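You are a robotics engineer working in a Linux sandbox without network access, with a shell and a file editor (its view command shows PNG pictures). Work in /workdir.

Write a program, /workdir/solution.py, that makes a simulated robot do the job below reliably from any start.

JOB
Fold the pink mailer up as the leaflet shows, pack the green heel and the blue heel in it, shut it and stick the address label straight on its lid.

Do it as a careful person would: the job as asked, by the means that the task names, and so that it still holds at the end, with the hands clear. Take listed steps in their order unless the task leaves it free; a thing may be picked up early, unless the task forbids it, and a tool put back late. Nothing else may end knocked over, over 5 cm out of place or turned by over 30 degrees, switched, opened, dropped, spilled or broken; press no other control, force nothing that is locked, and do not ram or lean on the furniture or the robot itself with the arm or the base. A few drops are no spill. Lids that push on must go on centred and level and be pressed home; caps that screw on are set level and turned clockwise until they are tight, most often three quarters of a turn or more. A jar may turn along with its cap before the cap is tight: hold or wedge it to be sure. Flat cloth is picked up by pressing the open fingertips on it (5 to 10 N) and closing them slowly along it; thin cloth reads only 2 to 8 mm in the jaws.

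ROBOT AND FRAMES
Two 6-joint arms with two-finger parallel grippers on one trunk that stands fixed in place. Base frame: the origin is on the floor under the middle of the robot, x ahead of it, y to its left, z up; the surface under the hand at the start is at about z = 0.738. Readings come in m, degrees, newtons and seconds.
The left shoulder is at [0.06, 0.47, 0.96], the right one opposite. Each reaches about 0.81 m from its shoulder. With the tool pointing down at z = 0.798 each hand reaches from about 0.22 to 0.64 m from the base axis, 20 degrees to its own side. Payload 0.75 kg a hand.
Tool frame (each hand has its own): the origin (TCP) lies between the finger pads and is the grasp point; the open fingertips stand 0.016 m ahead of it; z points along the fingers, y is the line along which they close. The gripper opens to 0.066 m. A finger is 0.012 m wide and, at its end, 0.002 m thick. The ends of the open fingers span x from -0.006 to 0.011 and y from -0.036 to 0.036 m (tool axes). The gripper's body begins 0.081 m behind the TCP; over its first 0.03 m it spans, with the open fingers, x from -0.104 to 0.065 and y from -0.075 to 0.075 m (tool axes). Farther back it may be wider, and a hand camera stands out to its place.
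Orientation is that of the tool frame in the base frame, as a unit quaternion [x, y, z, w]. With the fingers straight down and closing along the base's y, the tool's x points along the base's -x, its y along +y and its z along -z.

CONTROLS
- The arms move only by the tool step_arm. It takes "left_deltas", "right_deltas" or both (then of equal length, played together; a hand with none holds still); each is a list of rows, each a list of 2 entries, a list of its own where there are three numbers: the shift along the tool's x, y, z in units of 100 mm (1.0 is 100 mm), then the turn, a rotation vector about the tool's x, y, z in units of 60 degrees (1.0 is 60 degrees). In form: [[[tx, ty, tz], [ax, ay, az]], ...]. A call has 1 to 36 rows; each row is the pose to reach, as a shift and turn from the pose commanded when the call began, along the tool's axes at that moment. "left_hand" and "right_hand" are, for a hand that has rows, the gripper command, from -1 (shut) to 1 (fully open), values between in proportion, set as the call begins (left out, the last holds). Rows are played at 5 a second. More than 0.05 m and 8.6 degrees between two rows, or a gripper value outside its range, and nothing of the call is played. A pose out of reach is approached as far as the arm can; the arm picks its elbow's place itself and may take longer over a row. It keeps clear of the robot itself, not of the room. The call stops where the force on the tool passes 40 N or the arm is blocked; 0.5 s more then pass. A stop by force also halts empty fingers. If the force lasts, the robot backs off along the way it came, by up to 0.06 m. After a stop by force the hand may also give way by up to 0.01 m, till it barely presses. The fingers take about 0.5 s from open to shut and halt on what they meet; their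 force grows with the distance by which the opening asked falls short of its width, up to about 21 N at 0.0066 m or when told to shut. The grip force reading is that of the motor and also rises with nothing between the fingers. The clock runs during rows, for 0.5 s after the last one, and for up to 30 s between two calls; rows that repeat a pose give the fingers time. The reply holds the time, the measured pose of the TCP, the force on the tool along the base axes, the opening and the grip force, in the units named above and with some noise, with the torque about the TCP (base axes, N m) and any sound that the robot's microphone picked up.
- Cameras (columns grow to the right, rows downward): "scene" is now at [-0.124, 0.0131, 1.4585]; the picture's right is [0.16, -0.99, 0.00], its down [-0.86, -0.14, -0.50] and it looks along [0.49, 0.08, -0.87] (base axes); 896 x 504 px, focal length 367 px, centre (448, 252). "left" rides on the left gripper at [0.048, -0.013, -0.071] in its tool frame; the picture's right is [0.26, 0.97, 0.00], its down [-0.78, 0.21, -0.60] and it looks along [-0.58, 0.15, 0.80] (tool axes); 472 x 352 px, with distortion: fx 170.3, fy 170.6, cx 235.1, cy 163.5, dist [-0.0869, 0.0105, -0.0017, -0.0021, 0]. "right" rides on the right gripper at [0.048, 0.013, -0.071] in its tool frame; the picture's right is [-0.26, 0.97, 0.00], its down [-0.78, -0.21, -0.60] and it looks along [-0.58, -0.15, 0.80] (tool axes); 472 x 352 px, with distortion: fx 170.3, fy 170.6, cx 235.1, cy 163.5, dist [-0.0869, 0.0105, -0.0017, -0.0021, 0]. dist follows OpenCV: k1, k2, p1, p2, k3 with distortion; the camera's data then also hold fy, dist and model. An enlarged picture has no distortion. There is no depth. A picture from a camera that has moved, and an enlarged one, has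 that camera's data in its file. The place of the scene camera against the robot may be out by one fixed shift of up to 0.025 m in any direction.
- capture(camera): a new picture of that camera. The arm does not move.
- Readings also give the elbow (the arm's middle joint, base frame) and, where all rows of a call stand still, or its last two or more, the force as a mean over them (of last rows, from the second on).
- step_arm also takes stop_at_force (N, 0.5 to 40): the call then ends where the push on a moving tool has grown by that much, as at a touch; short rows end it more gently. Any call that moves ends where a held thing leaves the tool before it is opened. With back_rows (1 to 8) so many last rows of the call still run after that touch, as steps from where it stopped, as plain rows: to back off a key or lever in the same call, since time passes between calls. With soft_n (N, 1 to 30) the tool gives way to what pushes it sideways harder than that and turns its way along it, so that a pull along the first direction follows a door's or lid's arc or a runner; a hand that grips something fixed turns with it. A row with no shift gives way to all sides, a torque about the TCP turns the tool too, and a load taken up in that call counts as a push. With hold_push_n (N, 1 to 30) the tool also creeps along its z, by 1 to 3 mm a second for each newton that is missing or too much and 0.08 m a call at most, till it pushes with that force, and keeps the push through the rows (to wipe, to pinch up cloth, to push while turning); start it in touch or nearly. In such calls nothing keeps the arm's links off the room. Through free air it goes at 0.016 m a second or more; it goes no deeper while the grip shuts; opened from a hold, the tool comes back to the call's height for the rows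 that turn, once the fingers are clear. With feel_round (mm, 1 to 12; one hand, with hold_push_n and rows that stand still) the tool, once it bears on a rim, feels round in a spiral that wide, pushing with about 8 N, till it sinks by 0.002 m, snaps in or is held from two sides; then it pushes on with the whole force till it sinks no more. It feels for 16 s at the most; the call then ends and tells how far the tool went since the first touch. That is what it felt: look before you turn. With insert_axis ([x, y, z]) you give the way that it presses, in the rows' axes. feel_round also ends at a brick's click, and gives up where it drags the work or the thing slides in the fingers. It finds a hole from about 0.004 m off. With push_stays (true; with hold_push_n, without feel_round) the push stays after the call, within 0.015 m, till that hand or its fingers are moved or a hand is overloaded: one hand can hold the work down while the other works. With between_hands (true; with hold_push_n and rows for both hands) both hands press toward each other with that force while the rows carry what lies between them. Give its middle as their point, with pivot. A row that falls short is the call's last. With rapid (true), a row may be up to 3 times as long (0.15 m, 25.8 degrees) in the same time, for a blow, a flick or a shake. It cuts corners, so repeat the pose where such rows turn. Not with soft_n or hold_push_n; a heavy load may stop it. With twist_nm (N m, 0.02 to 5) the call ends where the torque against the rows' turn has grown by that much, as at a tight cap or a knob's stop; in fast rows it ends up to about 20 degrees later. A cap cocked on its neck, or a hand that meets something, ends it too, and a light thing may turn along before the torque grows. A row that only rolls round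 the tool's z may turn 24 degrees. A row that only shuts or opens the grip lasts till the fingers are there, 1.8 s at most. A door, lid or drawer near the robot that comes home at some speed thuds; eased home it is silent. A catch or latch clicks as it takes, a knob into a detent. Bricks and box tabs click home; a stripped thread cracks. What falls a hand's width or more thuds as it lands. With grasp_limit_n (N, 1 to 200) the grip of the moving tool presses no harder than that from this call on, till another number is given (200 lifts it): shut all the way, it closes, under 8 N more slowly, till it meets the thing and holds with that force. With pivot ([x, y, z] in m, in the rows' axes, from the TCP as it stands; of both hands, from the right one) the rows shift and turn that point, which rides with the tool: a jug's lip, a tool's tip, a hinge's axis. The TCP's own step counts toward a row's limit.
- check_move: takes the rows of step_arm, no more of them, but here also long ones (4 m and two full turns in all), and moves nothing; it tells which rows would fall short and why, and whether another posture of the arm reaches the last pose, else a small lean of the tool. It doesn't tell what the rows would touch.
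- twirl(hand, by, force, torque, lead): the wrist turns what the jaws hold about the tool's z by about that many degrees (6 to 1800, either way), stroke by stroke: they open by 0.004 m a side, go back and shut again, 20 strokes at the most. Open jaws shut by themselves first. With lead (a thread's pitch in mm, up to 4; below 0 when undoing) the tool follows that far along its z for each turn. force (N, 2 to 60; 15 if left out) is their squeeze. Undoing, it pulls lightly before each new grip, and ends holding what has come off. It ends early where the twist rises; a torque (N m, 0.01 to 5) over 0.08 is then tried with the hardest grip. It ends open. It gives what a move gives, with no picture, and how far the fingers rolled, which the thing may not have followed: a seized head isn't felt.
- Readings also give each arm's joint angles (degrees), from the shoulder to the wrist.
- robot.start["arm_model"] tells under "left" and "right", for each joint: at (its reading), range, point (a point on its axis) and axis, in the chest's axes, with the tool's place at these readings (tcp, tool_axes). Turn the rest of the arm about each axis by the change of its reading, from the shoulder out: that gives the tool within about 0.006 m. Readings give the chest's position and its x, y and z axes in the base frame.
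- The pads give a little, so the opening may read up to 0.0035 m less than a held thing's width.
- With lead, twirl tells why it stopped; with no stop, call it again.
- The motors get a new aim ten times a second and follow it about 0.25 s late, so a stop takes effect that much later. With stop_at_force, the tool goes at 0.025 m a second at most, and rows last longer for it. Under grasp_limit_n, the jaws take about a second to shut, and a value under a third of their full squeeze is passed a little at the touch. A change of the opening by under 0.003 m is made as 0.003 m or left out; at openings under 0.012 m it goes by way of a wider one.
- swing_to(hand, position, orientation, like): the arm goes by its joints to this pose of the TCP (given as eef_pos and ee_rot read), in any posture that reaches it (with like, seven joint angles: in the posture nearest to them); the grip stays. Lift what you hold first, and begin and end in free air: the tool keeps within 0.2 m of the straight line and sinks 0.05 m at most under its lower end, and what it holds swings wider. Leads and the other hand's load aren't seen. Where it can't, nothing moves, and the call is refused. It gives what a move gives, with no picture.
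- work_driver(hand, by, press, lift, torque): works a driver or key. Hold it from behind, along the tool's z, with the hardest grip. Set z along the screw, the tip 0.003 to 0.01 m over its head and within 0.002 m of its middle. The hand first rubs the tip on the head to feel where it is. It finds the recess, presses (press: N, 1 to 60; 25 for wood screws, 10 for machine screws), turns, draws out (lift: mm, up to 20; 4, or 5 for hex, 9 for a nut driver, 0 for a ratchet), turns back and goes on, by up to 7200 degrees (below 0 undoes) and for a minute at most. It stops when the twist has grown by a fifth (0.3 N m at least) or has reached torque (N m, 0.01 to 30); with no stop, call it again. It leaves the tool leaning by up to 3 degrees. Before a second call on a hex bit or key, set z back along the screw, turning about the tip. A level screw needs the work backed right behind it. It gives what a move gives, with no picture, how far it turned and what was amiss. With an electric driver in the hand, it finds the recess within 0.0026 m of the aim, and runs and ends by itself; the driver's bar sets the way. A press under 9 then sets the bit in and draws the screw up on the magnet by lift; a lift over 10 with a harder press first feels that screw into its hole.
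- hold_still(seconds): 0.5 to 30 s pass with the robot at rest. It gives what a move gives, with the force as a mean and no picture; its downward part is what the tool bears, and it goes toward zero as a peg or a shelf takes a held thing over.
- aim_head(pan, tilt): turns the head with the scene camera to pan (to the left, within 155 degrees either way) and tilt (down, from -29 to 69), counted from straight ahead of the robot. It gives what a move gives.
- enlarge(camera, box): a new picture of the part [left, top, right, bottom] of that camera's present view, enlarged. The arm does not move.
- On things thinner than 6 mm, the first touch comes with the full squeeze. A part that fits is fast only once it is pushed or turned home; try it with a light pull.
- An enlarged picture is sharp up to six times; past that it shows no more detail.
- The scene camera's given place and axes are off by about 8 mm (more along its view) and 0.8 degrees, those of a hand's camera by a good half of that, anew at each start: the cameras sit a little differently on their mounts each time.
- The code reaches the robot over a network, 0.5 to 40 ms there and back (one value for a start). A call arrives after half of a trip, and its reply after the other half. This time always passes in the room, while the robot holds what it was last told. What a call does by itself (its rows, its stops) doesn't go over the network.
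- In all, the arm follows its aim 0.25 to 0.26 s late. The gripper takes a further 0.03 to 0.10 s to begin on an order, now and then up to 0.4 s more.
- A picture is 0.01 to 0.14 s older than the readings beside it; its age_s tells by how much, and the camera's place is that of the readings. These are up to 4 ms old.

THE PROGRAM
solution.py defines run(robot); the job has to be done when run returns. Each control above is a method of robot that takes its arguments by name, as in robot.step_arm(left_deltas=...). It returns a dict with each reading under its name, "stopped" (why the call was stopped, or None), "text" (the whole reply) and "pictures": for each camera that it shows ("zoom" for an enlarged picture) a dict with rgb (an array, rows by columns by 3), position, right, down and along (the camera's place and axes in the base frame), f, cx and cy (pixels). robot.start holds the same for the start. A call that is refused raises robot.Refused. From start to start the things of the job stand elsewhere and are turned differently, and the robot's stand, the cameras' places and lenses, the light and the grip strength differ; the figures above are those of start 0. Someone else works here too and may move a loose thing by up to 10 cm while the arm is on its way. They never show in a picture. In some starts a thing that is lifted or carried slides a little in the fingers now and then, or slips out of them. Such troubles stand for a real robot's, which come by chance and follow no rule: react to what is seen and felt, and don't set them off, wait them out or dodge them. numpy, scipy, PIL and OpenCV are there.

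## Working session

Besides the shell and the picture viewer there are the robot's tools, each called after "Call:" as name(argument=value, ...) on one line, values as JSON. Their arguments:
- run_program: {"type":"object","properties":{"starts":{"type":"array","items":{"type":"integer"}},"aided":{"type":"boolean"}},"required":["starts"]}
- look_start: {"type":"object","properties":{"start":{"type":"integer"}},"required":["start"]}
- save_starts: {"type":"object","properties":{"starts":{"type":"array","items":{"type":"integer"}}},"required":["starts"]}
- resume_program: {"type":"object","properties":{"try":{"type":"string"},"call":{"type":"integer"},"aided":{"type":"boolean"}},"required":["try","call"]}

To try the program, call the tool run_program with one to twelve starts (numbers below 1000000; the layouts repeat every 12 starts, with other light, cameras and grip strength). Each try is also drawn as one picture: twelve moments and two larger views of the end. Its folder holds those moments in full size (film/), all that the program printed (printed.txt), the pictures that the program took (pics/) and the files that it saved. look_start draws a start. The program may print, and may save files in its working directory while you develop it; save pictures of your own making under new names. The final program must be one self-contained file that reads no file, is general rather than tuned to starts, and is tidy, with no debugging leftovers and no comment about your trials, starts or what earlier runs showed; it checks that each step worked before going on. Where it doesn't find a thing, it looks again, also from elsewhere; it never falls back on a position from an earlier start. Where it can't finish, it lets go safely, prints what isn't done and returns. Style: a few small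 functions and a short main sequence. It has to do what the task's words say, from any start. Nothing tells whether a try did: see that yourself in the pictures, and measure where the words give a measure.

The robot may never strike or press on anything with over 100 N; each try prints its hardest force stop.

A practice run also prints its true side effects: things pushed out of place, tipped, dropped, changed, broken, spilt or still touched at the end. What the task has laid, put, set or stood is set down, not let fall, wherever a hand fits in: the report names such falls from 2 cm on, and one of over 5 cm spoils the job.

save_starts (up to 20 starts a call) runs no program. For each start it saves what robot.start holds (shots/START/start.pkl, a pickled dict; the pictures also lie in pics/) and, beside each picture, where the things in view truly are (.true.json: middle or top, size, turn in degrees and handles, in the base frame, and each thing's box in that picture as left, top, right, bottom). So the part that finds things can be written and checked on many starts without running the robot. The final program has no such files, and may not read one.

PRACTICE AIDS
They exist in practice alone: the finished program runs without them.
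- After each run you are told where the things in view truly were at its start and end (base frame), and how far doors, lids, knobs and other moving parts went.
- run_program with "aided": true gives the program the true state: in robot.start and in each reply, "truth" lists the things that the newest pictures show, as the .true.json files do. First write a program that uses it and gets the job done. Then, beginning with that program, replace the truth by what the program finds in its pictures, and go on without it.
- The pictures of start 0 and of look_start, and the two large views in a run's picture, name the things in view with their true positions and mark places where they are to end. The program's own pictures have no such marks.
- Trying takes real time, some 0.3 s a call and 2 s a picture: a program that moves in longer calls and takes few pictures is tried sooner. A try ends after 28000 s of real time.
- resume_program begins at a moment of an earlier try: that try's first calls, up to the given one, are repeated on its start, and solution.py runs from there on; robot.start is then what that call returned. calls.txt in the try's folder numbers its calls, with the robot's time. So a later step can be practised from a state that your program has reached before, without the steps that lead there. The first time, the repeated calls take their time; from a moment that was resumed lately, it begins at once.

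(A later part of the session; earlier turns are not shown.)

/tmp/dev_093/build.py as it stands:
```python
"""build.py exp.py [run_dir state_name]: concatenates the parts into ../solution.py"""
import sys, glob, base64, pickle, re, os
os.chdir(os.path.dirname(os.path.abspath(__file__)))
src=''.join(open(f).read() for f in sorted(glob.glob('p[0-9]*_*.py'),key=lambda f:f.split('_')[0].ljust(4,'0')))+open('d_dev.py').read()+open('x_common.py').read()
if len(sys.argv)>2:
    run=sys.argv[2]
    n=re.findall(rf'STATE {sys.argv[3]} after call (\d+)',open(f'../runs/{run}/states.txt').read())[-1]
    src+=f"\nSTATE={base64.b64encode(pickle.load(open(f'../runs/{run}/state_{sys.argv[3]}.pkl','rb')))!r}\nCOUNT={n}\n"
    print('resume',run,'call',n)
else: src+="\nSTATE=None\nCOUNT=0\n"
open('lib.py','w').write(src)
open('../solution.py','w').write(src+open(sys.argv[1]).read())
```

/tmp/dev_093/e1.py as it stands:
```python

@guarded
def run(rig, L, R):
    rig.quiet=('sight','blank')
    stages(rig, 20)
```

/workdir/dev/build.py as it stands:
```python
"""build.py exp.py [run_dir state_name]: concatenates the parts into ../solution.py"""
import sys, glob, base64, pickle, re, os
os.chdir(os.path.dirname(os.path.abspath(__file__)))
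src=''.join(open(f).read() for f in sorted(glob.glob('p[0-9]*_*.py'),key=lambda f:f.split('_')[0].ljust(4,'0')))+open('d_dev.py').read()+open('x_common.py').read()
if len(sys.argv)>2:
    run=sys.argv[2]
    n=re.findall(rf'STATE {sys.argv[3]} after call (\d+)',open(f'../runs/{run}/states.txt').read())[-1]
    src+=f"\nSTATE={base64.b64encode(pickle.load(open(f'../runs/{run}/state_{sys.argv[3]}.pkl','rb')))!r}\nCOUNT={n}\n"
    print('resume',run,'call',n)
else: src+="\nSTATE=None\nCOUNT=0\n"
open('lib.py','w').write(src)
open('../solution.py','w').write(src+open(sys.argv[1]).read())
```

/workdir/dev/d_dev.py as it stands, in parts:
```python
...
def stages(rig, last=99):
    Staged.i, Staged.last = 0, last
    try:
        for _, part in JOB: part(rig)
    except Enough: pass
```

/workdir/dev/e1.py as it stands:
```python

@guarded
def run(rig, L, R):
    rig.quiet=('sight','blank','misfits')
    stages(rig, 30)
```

```bash
cd /workdir/runs; cut -c1-170 $(ls -d 1*_start93 | tail -1)/log.txt; cd ../dev; cat > e8.py <<'EOF'

@guarded
def run(rig, L, R):
    rig.stage = 11
    stages(rig, 14)
EOF
python3 build.py e8.py 127_start93 13
```

```text
  ear a | r (96,-8,22) m(2,2,-1) F(9,-5,2) w43.7 g0.1 | F77 lfe-4 lbe82 rfe86 rbe81 | off -1.0 0.1 0.1
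  opened | r (91,-31,25) m(-1,1,-1) F(8,-4,2) w15.9 g0.1 | F74 lfe-4 lbe82 rbe81 | off -1.0 0.4 0.2
  opened | r (94,-39,21) m(1,1,-3) F(-7,5,-2) w31.8 g0.0 | F74 lfe-4 lbe82 rbe81 | off -1.0 0.4 0.2
  opened | r (97,-45,21) m(2,1,-2) F(-7,4,-3) w45.9 g0.0 | F74 lfe-4 lbe82 rfe87 rbe81 | off -1.0 0.4 0.2
  ear b | r (56,-44,32) m(1,1,1) F(14,-5,1) w46.2 g0.5 | F75 B69 lfe-4 lbe82 rfe128 rbe81 | off -1.2 0.5 0.3
  ear c | r (53,-51,33) m(1,1,0) F(2,0,3) w6.7 g33.0 | B70 lfe-4 lbe82 rfe172 rbe81 | off -1.2 0.5 0.3
 look s1 0s cover 0.99 moved -0.5 0.5 -0.0 err 1.3 0.0 -0.2 F72 rfe90
== 11 turn the right front ear in ok, call 343, t 594
  ear a | l (-97,-10,21) m(-2,0,-2) F(0,4,-3) w44.0 g0.2 | F76 lbe82 rbe81 | off -1.4 -0.0 0.2
  opened | l (-93,-32,25) m(-1,0,-1) F(-1,1,3) w15.9 g0.2 | F76 lbe82 rbe81 | off -1.4 -0.0 0.2
  opened | l (-94,-41,25) m(-1,-2,0) F(1,5,-3) w31.8 g0.0 | F76 lbe82 rbe81 | off -1.4 -0.0 0.2
  opened | l (-95,-47,24) m(0,0,0) F(0,5,-4) w45.9 g0.2 | F76 lbe82 rbe81 | off -1.4 -0.0 0.2
  ear b | l (-56,-46,31) m(-1,-1,0) F(-3,-4,1) w46.2 g0.7 | F74 B70 lfe130 lbe82 rbe81 | off -1.2 0.0 0.2
  ear c | l (-53,-54,32) m(-1,-2,-1) F(0,4,-1) w7.0 g33.6 | F87 B70 lfe172 lbe82 rbe81 | off -1.2 -0.3 0.4
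 look s2 0s cover 0.99 moved -1.0 0.5 -0.0 err 1.4 -0.3 -0.2 F74 lfe90
== 12 turn the left front ear in ok, call 372, t 641
resume 127_start93 call 366
```

Call:
resume_program(try="127_start93", call=366, aided=true)

```text
start 93: the program ran to its end; ended at 893 s after 137 calls; force stops 0; side effects: none; picture: runs/129_start93/film.png
truly, at the start (base frame, m): pink mailer middle [0.273, 0.095, 0.748], turned -54.0 degrees; green heel middle [0.329, 0.494, 0.756], turned 84.0 degrees; pink mailer inside top [0.276, 0.098, 0.749], turned -54.0 degrees; blue heel middle [0.386, 0.374, 0.756], turned 122.0 degrees; address label middle [0.488, -0.182, 0.822], turned -100.0 degrees; pink mailer right outer wall middle [0.343, -0.001, 0.748], turned to -0.0 degrees (shut 90.0, open 0.0); pink mailer right front ear middle [0.27, -0.041, 0.748], turned to -0.0 degrees (shut 90.0, open 0.0); pink mailer right wall top middle [0.363, -0.028, 0.748], turned to 0.0 degrees (shut 90.0, open 0.0); pink mailer front wall middle [0.205, 0.046, 0.748], turned to 0.0 degrees (shut 90.0, open 0.0); pink mailer right inner wall middle [0.382, -0.055, 0.748], turned to 0.0 degrees (shut 90.0, open 0.0); pink mailer right back ear middle [0.404, 0.056, 0.748], turned to 0.0 degrees (shut 90.0, open 0.0); pink mailer back wall middle [0.342, 0.145, 0.748], turned to -0.0 degrees (shut 90.0, open 0.0); pink mailer left lid wing middle [0.35, 0.274, 0.748], turned to 0.0 degrees (shut 90.0, open 0.0); pink mailer left outer wall middle [0.203, 0.192, 0.748], turned to -0.0 degrees (shut 90.0, open 0.0); pink mailer right lid wing middle [0.467, 0.114, 0.748], turned to 0.0 degrees (shut 90.0, open 0.0); pink mailer lid middle [0.409, 0.194, 0.748], turned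 to -0.0 degrees (shut 90.0, open 0.0)
truly, at the end (base frame, m): pink mailer middle [0.397, 0.085, 0.748], turned -91.0 degrees; green heel middle [0.329, 0.494, 0.756], turned 84.0 degrees; pink mailer inside top [0.401, 0.085, 0.749], turned -91.0 degrees; blue heel middle [0.456, 0.501, 0.756], turned -179.0 degrees; address label middle [0.488, -0.182, 0.822], turned -100.0 degrees; pink mailer right lid wing middle [0.451, -0.015, 0.862], turned to 1.3 degrees (shut 90.0, open 0.0); pink mailer left lid wing middle [0.453, 0.184, 0.862], turned to 1.3 degrees (shut 90.0, open 0.0); pink mailer left wall top middle [0.398, 0.17, 0.809], turned to 89.0 degrees (shut 90.0, open 0.0); pink mailer right wall top middle [0.397, 0.0, 0.809], turned to 88.2 degrees (shut 90.0, open 0.0); pink mailer left front ear middle [0.367, 0.17, 0.777], turned to 89.5 degrees (shut 90.0, open 0.0); pink mailer right outer wall middle [0.397, -0.003, 0.779], turned to 89.5 degrees (shut 90.0, open 0.0); pink mailer left outer wall middle [0.398, 0.174, 0.779], turned to 89.5 degrees (shut 90.0, open 0.0); pink mailer right inner wall middle [0.397, 0.004, 0.779], turned to 91.1 degrees (shut 90.0, open 0.0); pink mailer left inner wall middle [0.398, 0.166, 0.779], turned to 90.3 degrees (shut 90.0, open 0.0); pink mailer left back ear middle [0.429, 0.17, 0.777], turned to 89.5 degrees (shut 90.0, open 0.0); label feeder middle [0.535, -0.191, 0.784], turned -100.0 degrees
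truly, parts that move: pink mailer right outer wall turns from 90 (shut) to 0 (open) degrees: -0 at the start, -1.1 to 90.4 on the way, 89.5 at the end; pink mailer right front ear turns from 90 (shut) to 0 (open) degrees: -0 at the start, -4.2 to 172 on the way, 89.5 at the end; pink mailer right wall top turns from 90 (shut) to 0 (open) degrees: 0 at the start, -0.3 to 99.4 on the way, 88.2 at the end; pink mailer front wall turns from 90 (shut) to 0 (open) degrees: 0 at the start, 0 to 89 on the way, 89 at the end; pink mailer right inner wall turns from 90 (shut) to 0 (open) degrees: 0 at the start, 0 to 110.5 on the way, 91.1 at the end; pink mailer right back ear turns from 90 (shut) to 0 (open) degrees: 0 at the start, 0 to 90.7 on the way, 89.5 at the end; pink mailer back wall turns from 90 (shut) to 0 (open) degrees: -0 at the start, -0 to 89.2 on the way, 89 at the end; pink mailer left lid wing turns from 90 (shut) to 0 (open) degrees: 0 at the start, 0 to 1.4 on the way, 1.3 at the end
```

```bash
cd /workdir/runs; grep -v "roll\|opened" $(ls -d 1*_start93 | tail -1)/log.txt | cut -c1-150
```

```text
  ear a | r (94,-11,24) m(-1,-1,1) F(8,-5,2) w43.7 g0.1 | F76 lfe48 lbe82 rfe94 rbe83 | off -0.5 1.0 0.1
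  ear b | r (55,-44,32) m(0,1,1) F(14,-5,1) w46.2 g0.7 | F74 B70 lfe48 lbe82 rfe129 rbe81 | off -0.7 1.1 0.2
  ear c | r (53,-52,34) m(1,0,1) F(14,-6,1) w7.0 g32.9 | B70 lfe48 lbe82 rfe172 rbe81 | off -0.7 0.7 0.0
 look s1 0s cover 0.99 moved 0.5 1.0 0.0 err 1.2 0.3 -0.4 F72 lfe90/48 rfe90
== 11 turn the right front ear in ok, call 390, t 680
  ear a | l (-96,-10,21) m(-2,0,-2) F(-1,6,-5) w43.7 g0.0 | F75 lbe82 rbe81 | off -2.1 0.4 0.3
  ear b | l (-56,-46,31) m(-1,-1,0) F(-3,-3,1) w46.2 g0.1 | F73 B70 lfe131 lbe82 rbe81 | off -1.9 0.3 0.3
  ear c | l (-55,-50,31) m(-3,2,-2) F(1,6,1) w6.7 g33.8 | B70 lfe172 lbe82 rbe81 | off -1.9 2.3 -0.3
 look s2 0s cover 0.99 moved -1.0 2.0 -0.5 err 1.1 -0.2 -0.3 F72 lfe92
== 12 turn the left front ear in ok, call 416, t 724
  pinch | l (-37,-53,31) m(3,-1,-2) F(0,2,9) w1.9 g32.9 | F86 B71 lbe82 rbe81 | off -0.6 3.6 -0.2
   ~ box moved -14.1 -18.3 3.0 call 422 l(-52,-72,63)
  lifted | l (-40,-53,33) m(0,-1,0) F(3,4,-2) w1.9 g34.0 | F74 B71 lbe82 lo4 | off -7.2 2.3 -0.3 t14
  under | r (174,-6,-17) m(-1,1,0) F(7,-5,1) w65.9 g0.0 | F74 B71 lbe82 lo4 rbe81 | off -7.0 2.3 -0.2 t15
  down | l (-41,-53,31) m(-1,-1,-2) F(-3,1,21) w1.9 g33.2 | r (176,-6,35) m(-1,1,-1) F(7,-4,0) w65.9 g0.4 | F87 B71 lbe82 rbe81 ro11 rt6 ri5 | off -4.
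  side up | l (-41,-53,31) m(-1,-1,-2) F(-1,2,17) w1.9 g33.0 | r (41,-3,130) m(2,3,3) F(8,-3,1) w65.9 g0.9 | F87 lbe82 rt10 ri9 | off -4.4 3.0 0.1
   ~ box moved 75.7 -24.1 0.1 call 431 l(34,-78,28)
   ~ box moved -2.3 -3.9 -0.5 call 432 l(-43,-55,23)
 look s3 1s cover 0.94 moved -6.0 -2.5 -0.2 err 0.2 -2.2 0.2 B88 ro43
  side up | r (90,-15,113) m(1,0,0) F(8,-3,1) w0.0 g24.6 | B87 lbe82 rt4 ri3 | off -0.4 3.0 0.1
  squeezed | r (86,-14,15) m(1,1,0) F(9,-3,2) w8.9 g33.0 | F87 B87 lbe82 rt70 ri110 | off -0.1 3.0 0.1
  rocked | r (86,-13,15) m(0,2,0) F(17,-5,7) w10.0 g33.5 | F87 B87 lbe82 rt74 ri106 | off -0.2 3.8 0.4
   ! heard: click, click
  rocked | r (86,-14,13) m(0,1,-2) F(19,-5,5) w9.6 g33.1 | lbe82 rt83 ri98 | off -0.2 4.0 0.9 t1
  seat | r (84,-31,65) m(1,-1,1) F(-4,3,25) w0.0 g24.9 | lbe82 | off 0.4 2.3 -0.5
 look s4 1s cover 0.98 moved 0.5 -0.5 -1.2 err -0.2 -2.9 -1.1 ro90 rt82/88 ri90
== 13 lock the right side ok, call 464, t 817
  pinch | r (85,-15,14) m(0,0,0) F(-4,2,6) w8.1 g33.5 |  | off -0.4 3.5 0.7
   ~ box moved 37.8 62.3 1.6 call 470 r(123,50,39)
  lifted | r (88,-16,13) m(3,-1,-1) F(-9,7,-4) w8.1 g32.8 |  | off 6.5 2.4 0.8 t5
  under | l (-176,-5,-17) m(0,2,0) F(-4,-5,1) w65.9 g0.0 | lbe82 lo-3 | off 8.1 4.5 -0.0 t5
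   ~ box moved -4.1 0.8 0.2 call 474 r(87,-14,-3)
  down | l (-176,-5,36) m(1,1,0) F(-4,-4,1) w65.9 g0.1 | r (88,-16,13) m(3,-1,-1) F(2,0,16) w8.1 g33.0 | lbe82 lo11 lt6 li6 | off 2.9 3.7 0.1
  side up | l (-41,-7,127) m(-2,-1,0) F(-5,-5,1) w65.9 g0.0 | r (88,-16,13) m(3,-1,-1) F(11,-7,14) w8.1 g33.3 | T4 lt10 li8 | off 2.7 3.6 0.2
 look s5 1s cover 0.89 moved 1.5 0.5 -0.5 err -1.4 -3.1 -0.6 B88 lo46
  side up | l (-91,-16,111) m(-1,-1,-1) F(-4,-5,0) w0.0 g25.4 | lo86 lt4 li3 | off 1.1 3.2 0.7
  squeezed | l (-86,-15,15) m(-1,0,0) F(3,4,0) w8.9 g33.2 | lt79 li102 | off -0.5 3.7 0.1
   ! heard: click, click
  rocked | l (-86,-13,18) m(0,2,3) F(-11,-5,11) w11.1 g33.0 | lt81 li99 | off 0.1 5.2 -0.6 t1
  seat | l (-83,-32,65) m(-1,-2,1) F(-1,1,24) w0.0 g24.4 |  | off -0.2 4.7 -0.0
 look s6 1s cover 0.98 moved -1.5 4.0 -0.3 err 0.1 -1.3 -0.2 lo90 lt88 li90
== 14 lock the left side ok, call 503, t 893
```

```bash
cd /workdir/dev; python3 build.py e1.py; cat sum.py
```

```text
"""sum.py N: one line per run + troubles"""
import sys,os,re
runs=sorted(os.listdir('/workdir/runs'))[-int(sys.argv[1]):]
for r in runs:
    try: L=open(f'/workdir/runs/{r}/log.txt').read().split('\n')
    except FileNotFoundError: print(r,'no log'); continue
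    st=0; out=[]
    for i,l in enumerate(L):
        if l.startswith('=='): st=int(l.split()[1])+1; last=l
        elif l.startswith(('gauge','   ~')) or 'click' in l or not l: pass
        elif l.startswith(' look'):
            m=re.search(r'err (\S+) (\S+) (\S+)',l)
            if m and (max(abs(float(m[1])),abs(float(m[2])))>5 or abs(float(m[3]))>2): out.append(f'{i}:[{st}]{l[:110]}')
        elif not l.startswith('  ') or l.startswith('   !'): out.append(f'{i}:[{st}] {l.strip()[:130]}')
    print('#',r,last if st else '')
    for o in out[:int(os.environ.get('N',7))]: print('  ',o)
    os.system(f'grep -A30 Traceback /workdir/runs/{r}/printed.txt | tail -4')
```

Call:
run_program(starts=[96,97,98,99,100,101,102,103,104,105,106,107], aided=true)

```text
start 96: the program ran to its end; ended at 1133 s after 630 calls; force stops 0; side effects: none; picture: runs/130_start96/film.png
truly, at the start (base frame, m): pink mailer middle [0.304, 0.075, 0.739], turned -66.0 degrees; green heel middle [0.401, 0.393, 0.747], turned 170.0 degrees; pink mailer inside top [0.308, 0.076, 0.741], turned -66.0 degrees; blue heel middle [0.52, 0.429, 0.747], turned -83.0 degrees; address label middle [0.539, -0.195, 0.813], turned -77.0 degrees; pink mailer right front ear middle [0.272, -0.058, 0.739], turned to -0.0 degrees (shut 90.0, open 0.0); pink mailer front wall middle [0.227, 0.041, 0.739], turned to 0.0 degrees (shut 90.0, open 0.0); pink mailer right outer wall middle [0.352, -0.034, 0.739], turned to -0.0 degrees (shut 90.0, open 0.0); pink mailer right wall top middle [0.366, -0.065, 0.739], turned to 0.0 degrees (shut 90.0, open 0.0); pink mailer right back ear middle [0.424, 0.009, 0.739], turned to 0.0 degrees (shut 90.0, open 0.0); pink mailer right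 inner wall middle [0.38, -0.096, 0.739], turned to 0.0 degrees (shut 90.0, open 0.0); pink mailer back wall middle [0.382, 0.109, 0.739], turned to -0.0 degrees (shut 90.0, open 0.0); pink mailer left front ear middle [0.184, 0.141, 0.739], turned to -0.0 degrees (shut 90.0, open 0.0); pink mailer left outer wall middle [0.256, 0.184, 0.739], turned to -0.0 degrees (shut 90.0, open 0.0); pink mailer left back ear middle [0.336, 0.208, 0.739], turned to 0.0 degrees (shut 90.0, open 0.0); pink mailer left wall top middle [0.243, 0.214, 0.739], turned to 0.0 degrees (shut 90.0, open 0.0)
truly, at the end (base frame, m): pink mailer middle [0.399, 0.085, 0.739], turned -90.0 degrees; green heel middle [0.387, 0.057, 0.75], turned 3.0 degrees; pink mailer inside top [0.403, 0.085, 0.741], turned -90.0 degrees; blue heel middle [0.394, 0.117, 0.75], turned -180.0 degrees; address label middle [0.401, 0.071, 0.8], turned -89.0 degrees; pink mailer left wall top middle [0.399, 0.17, 0.8], turned to 88.1 degrees (shut 90.0, open 0.0); pink mailer right wall top middle [0.398, 0.0, 0.8], turned to 87.1 degrees (shut 90.0, open 0.0); pink mailer right front ear middle [0.368, 0.0, 0.769], turned to 89.5 degrees (shut 90.0, open 0.0); pink mailer left outer wall middle [0.399, 0.173, 0.77], turned to 89.5 degrees (shut 90.0, open 0.0); pink mailer left lid wing middle [0.4, 0.162, 0.776], turned to 89.0 degrees (shut 90.0, open 0.0); pink mailer left inner wall middle [0.399, 0.166, 0.77], turned to 91.2 degrees (shut 90.0, open 0.0); pink mailer right outer wall middle [0.398, -0.004, 0.77], turned to 89.5 degrees (shut 90.0, open 0.0); pink mailer left front ear middle [0.369, 0.17, 0.769], turned to 89.5 degrees (shut 90.0, open 0.0); pink mailer left back ear middle [0.429, 0.17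, 0.768], turned to 89.5 degrees (shut 90.0, open 0.0); pink mailer right lid wing middle [0.4, 0.007, 0.775], turned to 89.0 degrees (shut 90.0, open 0.0); pink mailer right inner wall middle [0.398, 0.003, 0.771], turned to 92.2 degrees (shut 90.0, open 0.0)
truly, parts that move: pink mailer right front ear turns from 90 (shut) to 0 (open) degrees: -0 at the start, -44.2 to 172 on the way, 89.5 at the end; pink mailer front wall turns from 90 (shut) to 0 (open) degrees: 0 at the start, 0 to 153.4 on the way, 89.4 at the end; pink mailer right outer wall turns from 90 (shut) to 0 (open) degrees: -0 at the start, -0.5 to 90.4 on the way, 89.5 at the end; pink mailer right wall top turns from 90 (shut) to 0 (open) degrees: 0 at the start, -0.3 to 98.8 on the way, 87.1 at the end; pink mailer right back ear turns from 90 (shut) to 0 (open) degrees: 0 at the start, -45 to 158.1 on the way, 89.5 at the end; pink mailer right inner wall turns from 90 (shut) to 0 (open) degrees: 0 at the start, 0 to 111 on the way, 92.2 at the end; pink mailer back wall turns from 90 (shut) to 0 (open) degrees: -0 at the start, -0 to 153.6 on the way, 91 at the end; pink mailer left front ear turns from 90 (shut) to 0 (open) degrees: -0 at the start, -44.2 to 172 on the way, 89.5 at the end

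start 97: the program ran to its end; ended at 1160 s after 650 calls; force stops 0; side effects: none; picture: runs/130_start97/film.png
truly, at the start (base frame, m): pink mailer middle [0.28, 0.078, 0.738], turned -79.0 degrees; green heel middle [0.448, 0.291, 0.746], turned 17.0 degrees; pink mailer inside top [0.284, 0.079, 0.739], turned -79.0 degrees; blue heel middle [0.368, 0.299, 0.746], turned -74.0 degrees; address label middle [0.425, -0.22, 0.812], turned -77.0 degrees; pink mailer left back ear middle [0.342, 0.2, 0.738], turned to 0.0 degrees (shut 90.0, open 0.0); pink mailer left lid wing middle [0.426, 0.207, 0.738], turned to 0.0 degrees (shut 90.0, open 0.0); pink mailer left inner wall middle [0.245, 0.261, 0.738], turned to 0.0 degrees (shut 90.0, open 0.0); pink mailer left wall top middle [0.252, 0.228, 0.738], turned to 0.0 degrees (shut 90.0, open 0.0); pink mailer left outer wall middle [0.258, 0.195, 0.738], turned to -0.0 degrees (shut 90.0, open 0.0); pink mailer right outer wall middle [0.302, -0.039, 0.738], turned to -0.0 degrees (shut 90.0, open 0.0); pink mailer right wall top middle [0.309, -0.072, 0.738], turned to 0.0 degrees (shut 90.0, open 0.0); pink mailer right front ear middle [0.219, -0.044, 0.738], turned to -0.0 degrees (shut 90.0, open 0.0); pink mailer right inner wall middle [0.315, -0.105, 0.738], turned to 0.0 degrees (shut 90.0, open 0.0); pink mailer right back ear middle [0.382, -0.013, 0.738], turned to 0.0 degrees (shut 90.0, open 0.0); pink mailer lid middle [0.445, 0.109, 0.738], turned to -0.0 degrees (shut 90.0, open 0.0)
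truly, at the end (base frame, m): pink mailer middle [0.391, 0.08, 0.738], turned -90.0 degrees; green heel middle [0.384, 0.045, 0.749], turned 90.0 degrees; pink mailer inside top [0.395, 0.08, 0.739], turned -90.0 degrees; blue heel middle [0.382, 0.114, 0.749], turned -179.0 degrees; address label middle [0.392, 0.066, 0.799], turned -91.0 degrees; pink mailer left wall top middle [0.391, 0.165, 0.799], turned to 88.3 degrees (shut 90.0, open 0.0); pink mailer right wall top middle [0.39, -0.005, 0.799], turned to 90.8 degrees (shut 90.0, open 0.0); pink mailer right front ear middle [0.36, -0.005, 0.767], turned to 89.5 degrees (shut 90.0, open 0.0); pink mailer left outer wall middle [0.391, 0.169, 0.769], turned to 89.5 degrees (shut 90.0, open 0.0); pink mailer right outer wall middle [0.39, -0.008, 0.769], turned to 89.6 degrees (shut 90.0, open 0.0); pink mailer left lid wing middle [0.392, 0.157, 0.774], turned to 89.0 degrees (shut 90.0, open 0.0); pink mailer left inner wall middle [0.391, 0.161, 0.769], turned to 91.1 degrees (shut 90.0, open 0.0); pink mailer left front ear middle [0.361, 0.165, 0.767], turned to 89.5 degrees (shut 90.0, open 0.0); pink mailer left back ear middle [0.421, 0.165, 0.767], turned to 89.5 degrees (shut 90.0, open 0.0); pink mailer right lid wing middle [0.392, 0.002, 0.774], turned to 87.8 degrees (shut 90.0, open 0.0); pink mailer right inner wall middle [0.39, -0.002, 0.769], turned to 89.6 degrees (shut 90.0, open 0.0)
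truly, parts that move: pink mailer left back ear turns from 90 (shut) to 0 (open) degrees: 0 at the start, -35.3 to 159.4 on the way, 89.5 at the end; pink mailer left lid wing turns from 90 (shut) to 0 (open) degrees: 0 at the start, -0.5 to 94.8 on the way, 89 at the end; pink mailer left inner wall turns from 90 (shut) to 0 (open) degrees: 0 at the start, 0 to 110.4 on the way, 91.1 at the end; pink mailer left wall top turns from 90 (shut) to 0 (open) degrees: 0 at the start, -0.4 to 99.5 on the way, 88.3 at the end; pink mailer left outer wall turns from 90 (shut) to 0 (open) degrees: -0 at the start, -0.7 to 90.5 on the way, 89.5 at the end; pink mailer right outer wall turns from 90 (shut) to 0 (open) degrees: -0 at the start, -2.1 to 90.5 on the way, 89.6 at the end; pink mailer right wall top turns from 90 (shut) to 0 (open) degrees: 0 at the start, -0.4 to 98.6 on the way, 90.8 at the end; pink mailer right front ear turns from 90 (shut) to 0 (open) degrees: -0 at the start, -37.4 to 172 on the way, 89.5 at the end

start 98: the program ran to its end; ended at 1148 s after 629 calls; force stops 0; side effects: none; picture: runs/130_start98/film.png
truly, at the start (base frame, m): pink mailer middle [0.23, 0.229, 0.745], turned -90.0 degrees; green heel middle [0.47, 0.399, 0.753], turned 98.0 degrees; pink mailer inside top [0.234, 0.229, 0.746], turned -90.0 degrees; blue heel middle [0.392, 0.496, 0.753], turned 47.0 degrees; address label middle [0.418, -0.128, 0.819], turned -87.0 degrees; pink mailer right inner wall middle [0.229, 0.042, 0.745], turned to 0.0 degrees (shut 90.0, open 0.0); pink mailer right wall top middle [0.229, 0.076, 0.745], turned to 0.0 degrees (shut 90.0, open 0.0); pink mailer right back ear middle [0.313, 0.119, 0.745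], turned to 0.0 degrees (shut 90.0, open 0.0); pink mailer right outer wall middle [0.23, 0.11, 0.745], turned to -0.0 degrees (shut 90.0, open 0.0); pink mailer right lid wing middle [0.398, 0.128, 0.745], turned to 0.0 degrees (shut 90.0, open 0.0); pink mailer right front ear middle [0.147, 0.12, 0.745], turned to -0.0 degrees (shut 90.0, open 0.0); label feeder middle [0.466, -0.126, 0.781], turned -87.0 degrees; pink mailer back wall middle [0.315, 0.228, 0.745], turned to -0.0 degrees (shut 90.0, open 0.0); pink mailer lid middle [0.398, 0.228, 0.745], turned to -0.0 degrees (shut 90.0, open 0.0); pink mailer left inner wall middle [0.232, 0.415, 0.745], turned to 0.0 degrees (shut 90.0, open 0.0); pink mailer front wall middle [0.146, 0.229, 0.745], turned to -0.0 degrees (shut 90.0, open 0.0)
truly, at the end (base frame, m): pink mailer middle [0.416, 0.08, 0.745], turned -91.0 degrees; green heel middle [0.41, 0.054, 0.756], turned 1.0 degrees; pink mailer inside top [0.42, 0.08, 0.746], turned -91.0 degrees; blue heel middle [0.407, 0.113, 0.756], turned -1.0 degrees; address label middle [0.415, 0.065, 0.805], turned -91.0 degrees; pink mailer left wall top middle [0.417, 0.165, 0.806], turned to 90.7 degrees (shut 90.0, open 0.0); pink mailer right wall top middle [0.415, -0.005, 0.806], turned to 88.5 degrees (shut 90.0, open 0.0); label feeder middle [0.466, -0.126, 0.781], turned -87.0 degrees; pink mailer right front ear middle [0.385, -0.005, 0.774], turned to 89.5 degrees (shut 90.0, open 0.0); pink mailer left outer wall middle [0.417, 0.169, 0.776], turned to 89.5 degrees (shut 90.0, open 0.0); pink mailer right outer wall middle [0.415, -0.008, 0.776], turned to 89.6 degrees (shut 90.0, open 0.0); pink mailer left lid wing middle [0.418, 0.158, 0.781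], turned to 89.0 degrees (shut 90.0, open 0.0); pink mailer left front ear middle [0.387, 0.166, 0.774], turned to 89.5 degrees (shut 90.0, open 0.0); pink mailer left inner wall middle [0.417, 0.162, 0.776], turned to 88.6 degrees (shut 90.0, open 0.0); pink mailer left back ear middle [0.447, 0.165, 0.774], turned to 89.5 degrees (shut 90.0, open 0.0); pink mailer right inner wall middle [0.415, -0.002, 0.776], turned to 91.7 degrees (shut 90.0, open 0.0)
truly, parts that move: pink mailer right inner wall turns from 90 (shut) to 0 (open) degrees: 0 at the start, 0 to 111 on the way, 91.7 at the end; pink mailer right wall top turns from 90 (shut) to 0 (open) degrees: 0 at the start, -0.4 to 99.1 on the way, 88.5 at the end; pink mailer right back ear turns from 90 (shut) to 0 (open) degrees: 0 at the start, -38.2 to 156.5 on the way, 89.5 at the end; pink mailer right outer wall turns from 90 (shut) to 0 (open) degrees: -0 at the start, -0.6 to 90.4 on the way, 89.6 at the end; pink mailer right lid wing turns from 90 (shut) to 0 (open) degrees: 0 at the start, -0.7 to 95.9 on the way, 88.1 at the end; pink mailer right front ear turns from 90 (shut) to 0 (open) degrees: -0 at the start, -42.6 to 172 on the way, 89.5 at the end; pink mailer back wall turns from 90 (shut) to 0 (open) degrees: -0 at the start, -0 to 151.4 on the way, 91 at the end; pink mailer lid turns from 90 (shut) to 0 (open) degrees: -0 at the start, -7.5 to 91.5 on the way, 91.5 at the end

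start 99: the program ran to its end; ended at 1197 s after 658 calls; force stops 0; side effects: none; picture: runs/130_start99/film.png
truly, at the start (base frame, m): pink mailer middle [0.337, 0.037, 0.745], turned -104.0 degrees; green heel middle [0.36, 0.385, 0.753], turned -7.0 degrees; pink mailer inside top [0.341, 0.036, 0.747], turned -104.0 degrees; blue heel middle [0.531, 0.244, 0.753], turned 15.0 degrees; address label middle [0.428, -0.192, 0.819], turned -121.0 degrees; pink mailer right outer wall middle [0.308, -0.078, 0.745], turned to -0.0 degrees (shut 90.0, open 0.0); pink mailer right back ear middle [0.391, -0.089, 0.745], turned to 0.0 degrees (shut 90.0, open 0.0); pink mailer right wall top middle [0.3, -0.111, 0.745], turned to 0.0 degrees (shut 90.0, open 0.0); pink mailer right inner wall middle [0.292, -0.143, 0.745], turned to 0.0 degrees (shut 90.0, open 0.0); pink mailer back wall middle [0.419, 0.016, 0.745], turned to -0.0 degrees (shut 90.0, open 0.0); pink mailer right front ear middle [0.23, -0.048, 0.745], turned to -0.0 degrees (shut 90.0, open 0.0); pink mailer right lid wing middle [0.476, -0.1, 0.745], turned to 0.0 degrees (shut 90.0, open 0.0); label feeder middle [0.469, -0.217, 0.781], turned -121.0 degrees; pink mailer front wall middle [0.256, 0.058, 0.745], turned to 0.0 degrees (shut 90.0, open 0.0); pink mailer lid middle [0.5, -0.004, 0.745], turned to -0.0 degrees (shut 90.0, open 0.0); pink mailer left back ear middle [0.445, 0.122, 0.745], turned to 0.0 degrees (shut 90.0, open 0.0)
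truly, at the end (base frame, m): pink mailer middle [0.398, 0.076, 0.745], turned -90.0 degrees; green heel middle [0.394, 0.047, 0.756], turned -179.0 degrees; pink mailer inside top [0.402, 0.076, 0.747], turned -90.0 degrees; blue heel middle [0.388, 0.106, 0.756], turned 0.0 degrees; address label middle [0.398, 0.061, 0.806], turned -90.0 degrees; pink mailer left wall top middle [0.397, 0.161, 0.806], turned to 92.4 degrees (shut 90.0, open 0.0); pink mailer right wall top middle [0.398, -0.009, 0.806], turned to 88.8 degrees (shut 90.0, open 0.0); pink mailer right front ear middle [0.368, -0.009, 0.775], turned to 89.5 degrees (shut 90.0, open 0.0); pink mailer left outer wall middle [0.397, 0.165, 0.776], turned to 89.6 degrees (shut 90.0, open 0.0); pink mailer left lid wing middle [0.399, 0.153, 0.782], turned to 89.0 degrees (shut 90.0, open 0.0); pink mailer left front ear middle [0.367, 0.161, 0.775], turned to 89.5 degrees (shut 90.0, open 0.0); pink mailer left inner wall middle [0.397, 0.157, 0.776], turned to 86.9 degrees (shut 90.0, open 0.0); pink mailer right outer wall middle [0.398, -0.012, 0.776], turned to 89.5 degrees (shut 90.0, open 0.0); pink mailer left back ear middle [0.427, 0.161, 0.774], turned to 89.5 degrees (shut 90.0, open 0.0); pink mailer right lid wing middle [0.4, -0.001, 0.782], turned to 89.0 degrees (shut 90.0, open 0.0); pink mailer right inner wall middle [0.398, -0.005, 0.776], turned to 90.5 degrees (shut 90.0, open 0.0)
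truly, parts that move: pink mailer right outer wall turns from 90 (shut) to 0 (open) degrees: -0 at the start, -2.1 to 90.5 on the way, 89.5 at the end; pink mailer right back ear turns from 90 (shut) to 0 (open) degrees: 0 at the start, -39.1 to 155.9 on the way, 89.5 at the end; pink mailer right wall top turns from 90 (shut) to 0 (open) degrees: 0 at the start, -0.4 to 98.7 on the way, 88.8 at the end; pink mailer right inner wall turns from 90 (shut) to 0 (open) degrees: 0 at the start, 0 to 110.2 on the way, 90.5 at the end; pink mailer back wall turns from 90 (shut) to 0 (open) degrees: -0 at the start, -0 to 151.7 on the way, 91 at the end; pink mailer right front ear turns from 90 (shut) to 0 (open) degrees: -0 at the start, -41.3 to 172 on the way, 89.5 at the end; pink mailer right lid wing turns from 90 (shut) to 0 (open) degrees: 0 at the start, -0.7 to 95.7 on the way, 89 at the end; pink mailer front wall turns from 90 (shut) to 0 (open) degrees: 0 at the start, 0 to 152.5 on the way, 89.4 at the end

start 100: the program ran to its end; ended at 1139 s after 632 calls; force stops 0; side effects: none; picture: runs/130_start100/film.png
truly, at the start (base frame, m): pink mailer middle [0.317, 0.14, 0.74], turned -85.0 degrees; green heel middle [0.278, 0.424, 0.748], turned -126.0 degrees; pink mailer inside top [0.321, 0.14, 0.741], turned -85.0 degrees; blue heel middle [0.441, 0.366, 0.748], turned -170.0 degrees; address label middle [0.427, -0.138, 0.814], turned -90.0 degrees; pink mailer right front ear middle [0.244, 0.025, 0.74], turned to -0.0 degrees (shut 90.0, open 0.0); pink mailer right outer wall middle [0.328, 0.022, 0.74], turned to -0.0 degrees (shut 90.0, open 0.0); pink mailer right wall top middle [0.331, -0.012, 0.74], turned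 to 0.0 degrees (shut 90.0, open 0.0); pink mailer right inner wall middle [0.334, -0.045, 0.74], turned to 0.0 degrees (shut 90.0, open 0.0); pink mailer front wall middle [0.234, 0.133, 0.74], turned to 0.0 degrees (shut 90.0, open 0.0); pink mailer right back ear middle [0.41, 0.039, 0.74], turned to 0.0 degrees (shut 90.0, open 0.0); pink mailer back wall middle [0.402, 0.147, 0.74], turned to -0.0 degrees (shut 90.0, open 0.0); pink mailer right lid wing middle [0.493, 0.056, 0.74], turned to 0.0 degrees (shut 90.0, open 0.0); label feeder middle [0.475, -0.138, 0.776], turned -90.0 degrees; pink mailer left inner wall middle [0.301, 0.326, 0.74], turned to 0.0 degrees (shut 90.0, open 0.0); pink mailer left front ear middle [0.225, 0.241, 0.74], turned to -0.0 degrees (shut 90.0, open 0.0)
truly, at the end (base frame, m): pink mailer middle [0.412, 0.073, 0.74], turned -92.0 degrees; green heel middle [0.406, 0.045, 0.751], turned -179.0 degrees; pink mailer inside top [0.416, 0.073, 0.741], turned -92.0 degrees; blue heel middle [0.4, 0.105, 0.751], turned -3.0 degrees; address label middle [0.411, 0.059, 0.801], turned -93.0 degrees; pink mailer left wall top middle [0.414, 0.158, 0.801], turned to 91.5 degrees (shut 90.0, open 0.0); pink mailer right wall top middle [0.409, -0.012, 0.801], turned to 88.1 degrees (shut 90.0, open 0.0); pink mailer right front ear middle [0.379, -0.011, 0.769], turned to 89.5 degrees (shut 90.0, open 0.0); pink mailer left outer wall middle [0.414, 0.161, 0.771], turned to 89.5 degrees (shut 90.0, open 0.0); pink mailer right outer wall middle [0.409, -0.016, 0.771], turned to 89.6 degrees (shut 90.0, open 0.0); pink mailer left lid wing middle [0.415, 0.15, 0.776], turned to 89.0 degrees (shut 90.0, open 0.0); pink mailer left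 front ear middle [0.384, 0.159, 0.769], turned to 89.5 degrees (shut 90.0, open 0.0); pink mailer left inner wall middle [0.414, 0.154, 0.771], turned to 87.9 degrees (shut 90.0, open 0.0); pink mailer left back ear middle [0.444, 0.157, 0.769], turned to 89.5 degrees (shut 90.0, open 0.0); pink mailer right lid wing middle [0.41, -0.005, 0.776], turned to 88.1 degrees (shut 90.0, open 0.0); pink mailer right inner wall middle [0.409, -0.009, 0.771], turned to 92.0 degrees (shut 90.0, open 0.0)
truly, parts that move: pink mailer right front ear turns from 90 (shut) to 0 (open) degrees: -0 at the start, -29.8 to 172 on the way, 89.5 at the end; pink mailer right outer wall turns from 90 (shut) to 0 (open) degrees: -0 at the start, -32.8 to 90.5 on the way, 89.6 at the end; pink mailer right wall top turns from 90 (shut) to 0 (open) degrees: 0 at the start, -0.1 to 98.8 on the way, 88.1 at the end; pink mailer right inner wall turns from 90 (shut) to 0 (open) degrees: 0 at the start, -0.2 to 111.3 on the way, 92 at the end; pink mailer front wall turns from 90 (shut) to 0 (open) degrees: 0 at the start, 0 to 149.5 on the way, 89.4 at the end; pink mailer right back ear turns from 90 (shut) to 0 (open) degrees: 0 at the start, -34.4 to 161.8 on the way, 89.5 at the end; pink mailer back wall turns from 90 (shut) to 0 (open) degrees: -0 at the start, -0 to 150.5 on the way, 91 at the end; pink mailer right lid wing turns from 90 (shut) to 0 (open) degrees: 0 at the start, -0.3 to 95.2 on the way, 88.1 at the end

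start 101: the program ran to its end; ended at 1118 s after 635 calls; force stops 0; side effects: none; picture: runs/130_start101/film.png
truly, at the start (base frame, m): pink mailer middle [0.318, 0.194, 0.74], turned -78.0 degrees; green heel middle [0.323, 0.47, 0.748], turned -149.0 degrees; pink mailer inside top [0.322, 0.195, 0.741], turned -78.0 degrees; blue heel middle [0.469, 0.424, 0.748], turned -29.0 degrees; address label middle [0.445, -0.222, 0.814], turned -82.0 degrees; pink mailer left inner wall middle [0.28, 0.376, 0.74], turned to 0.0 degrees (shut 90.0, open 0.0); pink mailer left wall top middle [0.287, 0.343, 0.74], turned to 0.0 degrees (shut 90.0, open 0.0); pink mailer right inner wall middle [0.356, 0.012, 0.74], turned to 0.0 degrees (shut 90.0, open 0.0); pink mailer right wall top middle [0.349, 0.044, 0.74], turned to 0.0 degrees (shut 90.0, open 0.0); pink mailer right front ear middle [0.259, 0.07, 0.74], turned to -0.0 degrees (shut 90.0, open 0.0); pink mailer right outer wall middle [0.343, 0.077, 0.74], turned to -0.0 degrees (shut 90.0, open 0.0); pink mailer left outer wall middle [0.294, 0.31, 0.74], turned to -0.0 degrees (shut 90.0, open 0.0); pink mailer left back ear middle [0.377, 0.317, 0.74], turned to 0.0 degrees (shut 90.0, open 0.0); pink mailer left front ear middle [0.215, 0.283, 0.74], turned to -0.0 degrees (shut 90.0, open 0.0); pink mailer right back ear middle [0.422, 0.104, 0.74], turned to 0.0 degrees (shut 90.0, open 0.0); pink mailer front wall middle [0.236, 0.177, 0.74], turned to 0.0 degrees (shut 90.0, open 0.0)
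truly, at the end (base frame, m): pink mailer middle [0.399, 0.083, 0.74], turned -90.0 degrees; green heel middle [0.397, 0.059, 0.751], turned -179.0 degrees; pink mailer inside top [0.403, 0.083, 0.741], turned -90.0 degrees; blue heel middle [0.396, 0.116, 0.751], turned -180.0 degrees; address label middle [0.397, 0.069, 0.801], turned -90.0 degrees; pink mailer left wall top middle [0.399, 0.168, 0.801], turned to 89.3 degrees (shut 90.0, open 0.0); pink mailer right wall top middle [0.399, -0.002, 0.801], turned to 90.9 degrees (shut 90.0, open 0.0); pink mailer right front ear middle [0.369, -0.002, 0.769], turned to 89.5 degrees (shut 90.0, open 0.0); pink mailer left outer wall middle [0.399, 0.172, 0.771], turned to 89.5 degrees (shut 90.0, open 0.0); pink mailer right outer wall middle [0.399, -0.005, 0.771], turned to 89.6 degrees (shut 90.0, open 0.0); pink mailer left lid wing middle [0.4, 0.161, 0.776], turned to 89.0 degrees (shut 90.0, open 0.0); pink mailer left inner wall middle [0.399, 0.165, 0.771], turned to 90.0 degrees (shut 90.0, open 0.0); pink mailer left front ear middle [0.369, 0.168, 0.769], turned to 89.5 degrees (shut 90.0, open 0.0); pink mailer left back ear middle [0.429, 0.168, 0.768], turned to 89.5 degrees (shut 90.0, open 0.0); pink mailer right lid wing middle [0.401, 0.005, 0.776], turned to 87.8 degrees (shut 90.0, open 0.0); pink mailer right inner wall middle [0.399, 0.001, 0.771], turned to 89.5 degrees (shut 90.0, open 0.0)
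truly, parts that move: pink mailer left inner wall turns from 90 (shut) to 0 (open) degrees: 0 at the start, 0 to 108 on the way, 90 at the end; pink mailer left wall top turns from 90 (shut) to 0 (open) degrees: 0 at the start, -0.4 to 99.4 on the way, 89.3 at the end; pink mailer right inner wall turns from 90 (shut) to 0 (open) degrees: 0 at the start, 0 to 109.6 on the way, 89.5 at the end; pink mailer right wall top turns from 90 (shut) to 0 (open) degrees: 0 at the start, -0.2 to 98.3 on the way, 90.9 at the end; pink mailer right front ear turns from 90 (shut) to 0 (open) degrees: -0 at the start, -37.6 to 172 on the way, 89.5 at the end; pink mailer right outer wall turns from 90 (shut) to 0 (open) degrees: -0 at the start, -15.2 to 90.4 on the way, 89.6 at the end; pink mailer left outer wall turns from 90 (shut) to 0 (open) degrees: -0 at the start, -0 to 90.4 on the way, 89.5 at the end; pink mailer left back ear turns from 90 (shut) to 0 (open) degrees: 0 at the start, -43.9 to 157.3 on the way, 89.5 at the end

start 102: the program ran to its end; ended at 1157 s after 644 calls; force stops 0; side effects: none; picture: runs/130_start102/film.png
truly, at the start (base frame, m): pink mailer middle [0.338, 0.098, 0.74], turned -59.0 degrees; green heel middle [0.276, 0.383, 0.748], turned 11.0 degrees; pink mailer inside top [0.342, 0.1, 0.741], turned -59.0 degrees; blue heel middle [0.436, 0.388, 0.748], turned 112.0 degrees; address label middle [0.458, -0.162, 0.814], turned -107.0 degrees; pink mailer right front ear middle [0.323, -0.038, 0.74], turned to -0.0 degrees (shut 90.0, open 0.0); pink mailer right outer wall middle [0.4, -0.004, 0.74], turned to -0.0 degrees (shut 90.0, open 0.0); pink mailer right wall top middle [0.417, -0.033, 0.74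], turned to 0.0 degrees (shut 90.0, open 0.0); pink mailer right inner wall middle [0.434, -0.061, 0.74], turned to 0.0 degrees (shut 90.0, open 0.0); pink mailer front wall middle [0.266, 0.055, 0.74], turned to 0.0 degrees (shut 90.0, open 0.0); pink mailer right back ear middle [0.465, 0.048, 0.74], turned to 0.0 degrees (shut 90.0, open 0.0); label feeder middle [0.504, -0.176, 0.776], turned -107.0 degrees; pink mailer back wall middle [0.411, 0.142, 0.74], turned to -0.0 degrees (shut 90.0, open 0.0); pink mailer left lid wing middle [0.431, 0.27, 0.74], turned to 0.0 degrees (shut 90.0, open 0.0); pink mailer left back ear middle [0.353, 0.234, 0.74], turned to 0.0 degrees (shut 90.0, open 0.0); pink mailer left inner wall middle [0.242, 0.258, 0.74], turned to 0.0 degrees (shut 90.0, open 0.0)
truly, at the end (base frame, m): pink mailer middle [0.403, 0.08, 0.74], turned -90.0 degrees; green heel middle [0.392, 0.053, 0.751], turned -1.0 degrees; pink mailer inside top [0.407, 0.08, 0.741], turned -90.0 degrees; blue heel middle [0.393, 0.114, 0.751], turned 1.0 degrees; address label middle [0.407, 0.065, 0.801], turned -92.0 degrees; pink mailer left wall top middle [0.403, 0.166, 0.801], turned to 88.5 degrees (shut 90.0, open 0.0); pink mailer right wall top middle [0.403, -0.005, 0.801], turned to 86.6 degrees (shut 90.0, open 0.0); pink mailer right front ear middle [0.372, -0.005, 0.769], turned to 89.5 degrees (shut 90.0, open 0.0); pink mailer left outer wall middle [0.403, 0.169, 0.771], turned to 89.5 degrees (shut 90.0, open 0.0); pink mailer right outer wall middle [0.403, -0.008, 0.771], turned to 89.6 degrees (shut 90.0, open 0.0); pink mailer left lid wing middle [0.404, 0.158, 0.776], turned to 89.0 degrees (shut 90.0, open 0.0); pink mailer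 left inner wall middle [0.403, 0.162, 0.771], turned to 90.9 degrees (shut 90.0, open 0.0); pink mailer left front ear middle [0.373, 0.166, 0.769], turned to 89.5 degrees (shut 90.0, open 0.0); pink mailer right lid wing middle [0.404, 0.003, 0.776], turned to 89.0 degrees (shut 90.0, open 0.0); pink mailer right inner wall middle [0.403, -0.001, 0.771], turned to 92.7 degrees (shut 90.0, open 0.0); pink mailer left back ear middle [0.433, 0.165, 0.769], turned to 89.5 degrees (shut 90.0, open 0.0)
truly, parts that move: pink mailer right front ear turns from 90 (shut) to 0 (open) degrees: -0 at the start, -35.4 to 172 on the way, 89.5 at the end; pink mailer right outer wall turns from 90 (shut) to 0 (open) degrees: -0 at the start, -1.4 to 90.5 on the way, 89.6 at the end; pink mailer right wall top turns from 90 (shut) to 0 (open) degrees: 0 at the start, -0.4 to 98.2 on the way, 86.6 at the end; pink mailer right inner wall turns from 90 (shut) to 0 (open) degrees: 0 at the start, 0 to 111.5 on the way, 92.7 at the end; pink mailer front wall turns from 90 (shut) to 0 (open) degrees: 0 at the start, 0 to 151 on the way, 89.4 at the end; pink mailer right back ear turns from 90 (shut) to 0 (open) degrees: 0 at the start, -45.2 to 156.9 on the way, 89.5 at the end; pink mailer back wall turns from 90 (shut) to 0 (open) degrees: -0 at the start, -0 to 153.6 on the way, 91 at the end; pink mailer left lid wing turns from 90 (shut) to 0 (open) degrees: 0 at the start, -0.4 to 94.6 on the way, 89 at the end

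start 103: the program ran to its end; ended at 1181 s after 657 calls; force stops 0; side effects: none; picture: runs/130_start103/film.png
truly, at the start (base frame, m): pink mailer middle [0.235, 0.12, 0.735], turned -78.0 degrees; green heel middle [0.437, 0.334, 0.743], turned 168.0 degrees; pink mailer inside top [0.239, 0.121, 0.737], turned -78.0 degrees; blue heel middle [0.333, 0.338, 0.743], turned -107.0 degrees; address label middle [0.353, -0.206, 0.809], turned -87.0 degrees; pink mailer right outer wall middle [0.261, 0.004, 0.735], turned to -0.0 degrees (shut 90.0, open 0.0); pink mailer right back ear middle [0.34, 0.032, 0.735], turned to 0.0 degrees (shut 90.0, open 0.0); pink mailer right wall top middle [0.268, -0.029, 0.735], turned to 0.0 degrees (shut 90.0, open 0.0); pink mailer right inner wall middle [0.275, -0.061, 0.735], turned to 0.0 degrees (shut 90.0, open 0.0); pink mailer back wall middle [0.318, 0.138, 0.735], turned to -0.0 degrees (shut 90.0, open 0.0); pink mailer right front ear middle [0.177, -0.003, 0.735], turned to -0.0 degrees (shut 90.0, open 0.0); pink mailer right lid wing middle [0.42, 0.059, 0.735], turned to 0.0 degrees (shut 90.0, open 0.0); pink mailer front wall middle [0.153, 0.103, 0.735], turned to -0.0 degrees (shut 90.0, open 0.0); pink mailer lid middle [0.399, 0.156, 0.735], turned to -0.0 degrees (shut 90.0, open 0.0); pink mailer left back ear middle [0.293, 0.244, 0.735], turned to 0.0 degrees (shut 90.0, open 0.0); pink mailer left outer wall middle [0.21, 0.237, 0.735], turned to -0.0 degrees (shut 90.0, open 0.0)
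truly, at the end (base frame, m): pink mailer middle [0.411, 0.087, 0.735], turned -89.0 degrees; green heel middle [0.405, 0.06, 0.746], turned -178.0 degrees; pink mailer inside top [0.415, 0.087, 0.737], turned -89.0 degrees; blue heel middle [0.405, 0.12, 0.746], turned -180.0 degrees; address label middle [0.411, 0.072, 0.796], turned -90.0 degrees; label feeder middle [0.397, -0.205, 0.771], turned -86.0 degrees; pink mailer left wall top middle [0.411, 0.173, 0.796], turned to 88.4 degrees (shut 90.0, open 0.0); pink mailer right wall top middle [0.412, 0.002, 0.796], turned to 88.6 degrees (shut 90.0, open 0.0); pink mailer right front ear middle [0.382, 0.002, 0.765], turned to 89.5 degrees (shut 90.0, open 0.0); pink mailer left outer wall middle [0.411, 0.176, 0.766], turned to 89.5 degrees (shut 90.0, open 0.0); pink mailer left lid wing middle [0.412, 0.165, 0.772], turned to 89.0 degrees (shut 90.0, open 0.0); pink mailer left inner wall middle [0.411, 0.169, 0.767], turned to 90.9 degrees (shut 90.0, open 0.0); pink mailer left front ear middle [0.38, 0.172, 0.765], turned to 89.5 degrees (shut 90.0, open 0.0); pink mailer right outer wall middle [0.412, -0.001, 0.766], turned to 89.6 degrees (shut 90.0, open 0.0); pink mailer left back ear middle [0.44, 0.173, 0.764], turned to 89.5 degrees (shut 90.0, open 0.0); pink mailer right lid wing middle [0.413, 0.01, 0.772], turned to 88.8 degrees (shut 90.0, open 0.0)
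truly, parts that move: pink mailer right outer wall turns from 90 (shut) to 0 (open) degrees: -0 at the start, -35.1 to 90.5 on the way, 89.6 at the end; pink mailer right back ear turns from 90 (shut) to 0 (open) degrees: 0 at the start, -36.7 to 163.3 on the way, 89.5 at the end; pink mailer right wall top turns from 90 (shut) to 0 (open) degrees: 0 at the start, -0.1 to 99 on the way, 88.6 at the end; pink mailer right inner wall turns from 90 (shut) to 0 (open) degrees: 0 at the start, -1 to 110.8 on the way, 90.9 at the end; pink mailer back wall turns from 90 (shut) to 0 (open) degrees: -0 at the start, -0 to 151.2 on the way, 91 at the end; pink mailer right front ear turns from 90 (shut) to 0 (open) degrees: -0 at the start, -33.3 to 172 on the way, 89.5 at the end; pink mailer right lid wing turns from 90 (shut) to 0 (open) degrees: 0 at the start, 0 to 95.8 on the way, 88.8 at the end; pink mailer front wall turns from 90 (shut) to 0 (open) degrees: -0 at the start, -0 to 150.5 on the way, 89.4 at the end

start 104: the program ran to its end; ended at 1062 s after 600 calls; force stops 0; side effects: none; picture: runs/130_start104/film.png
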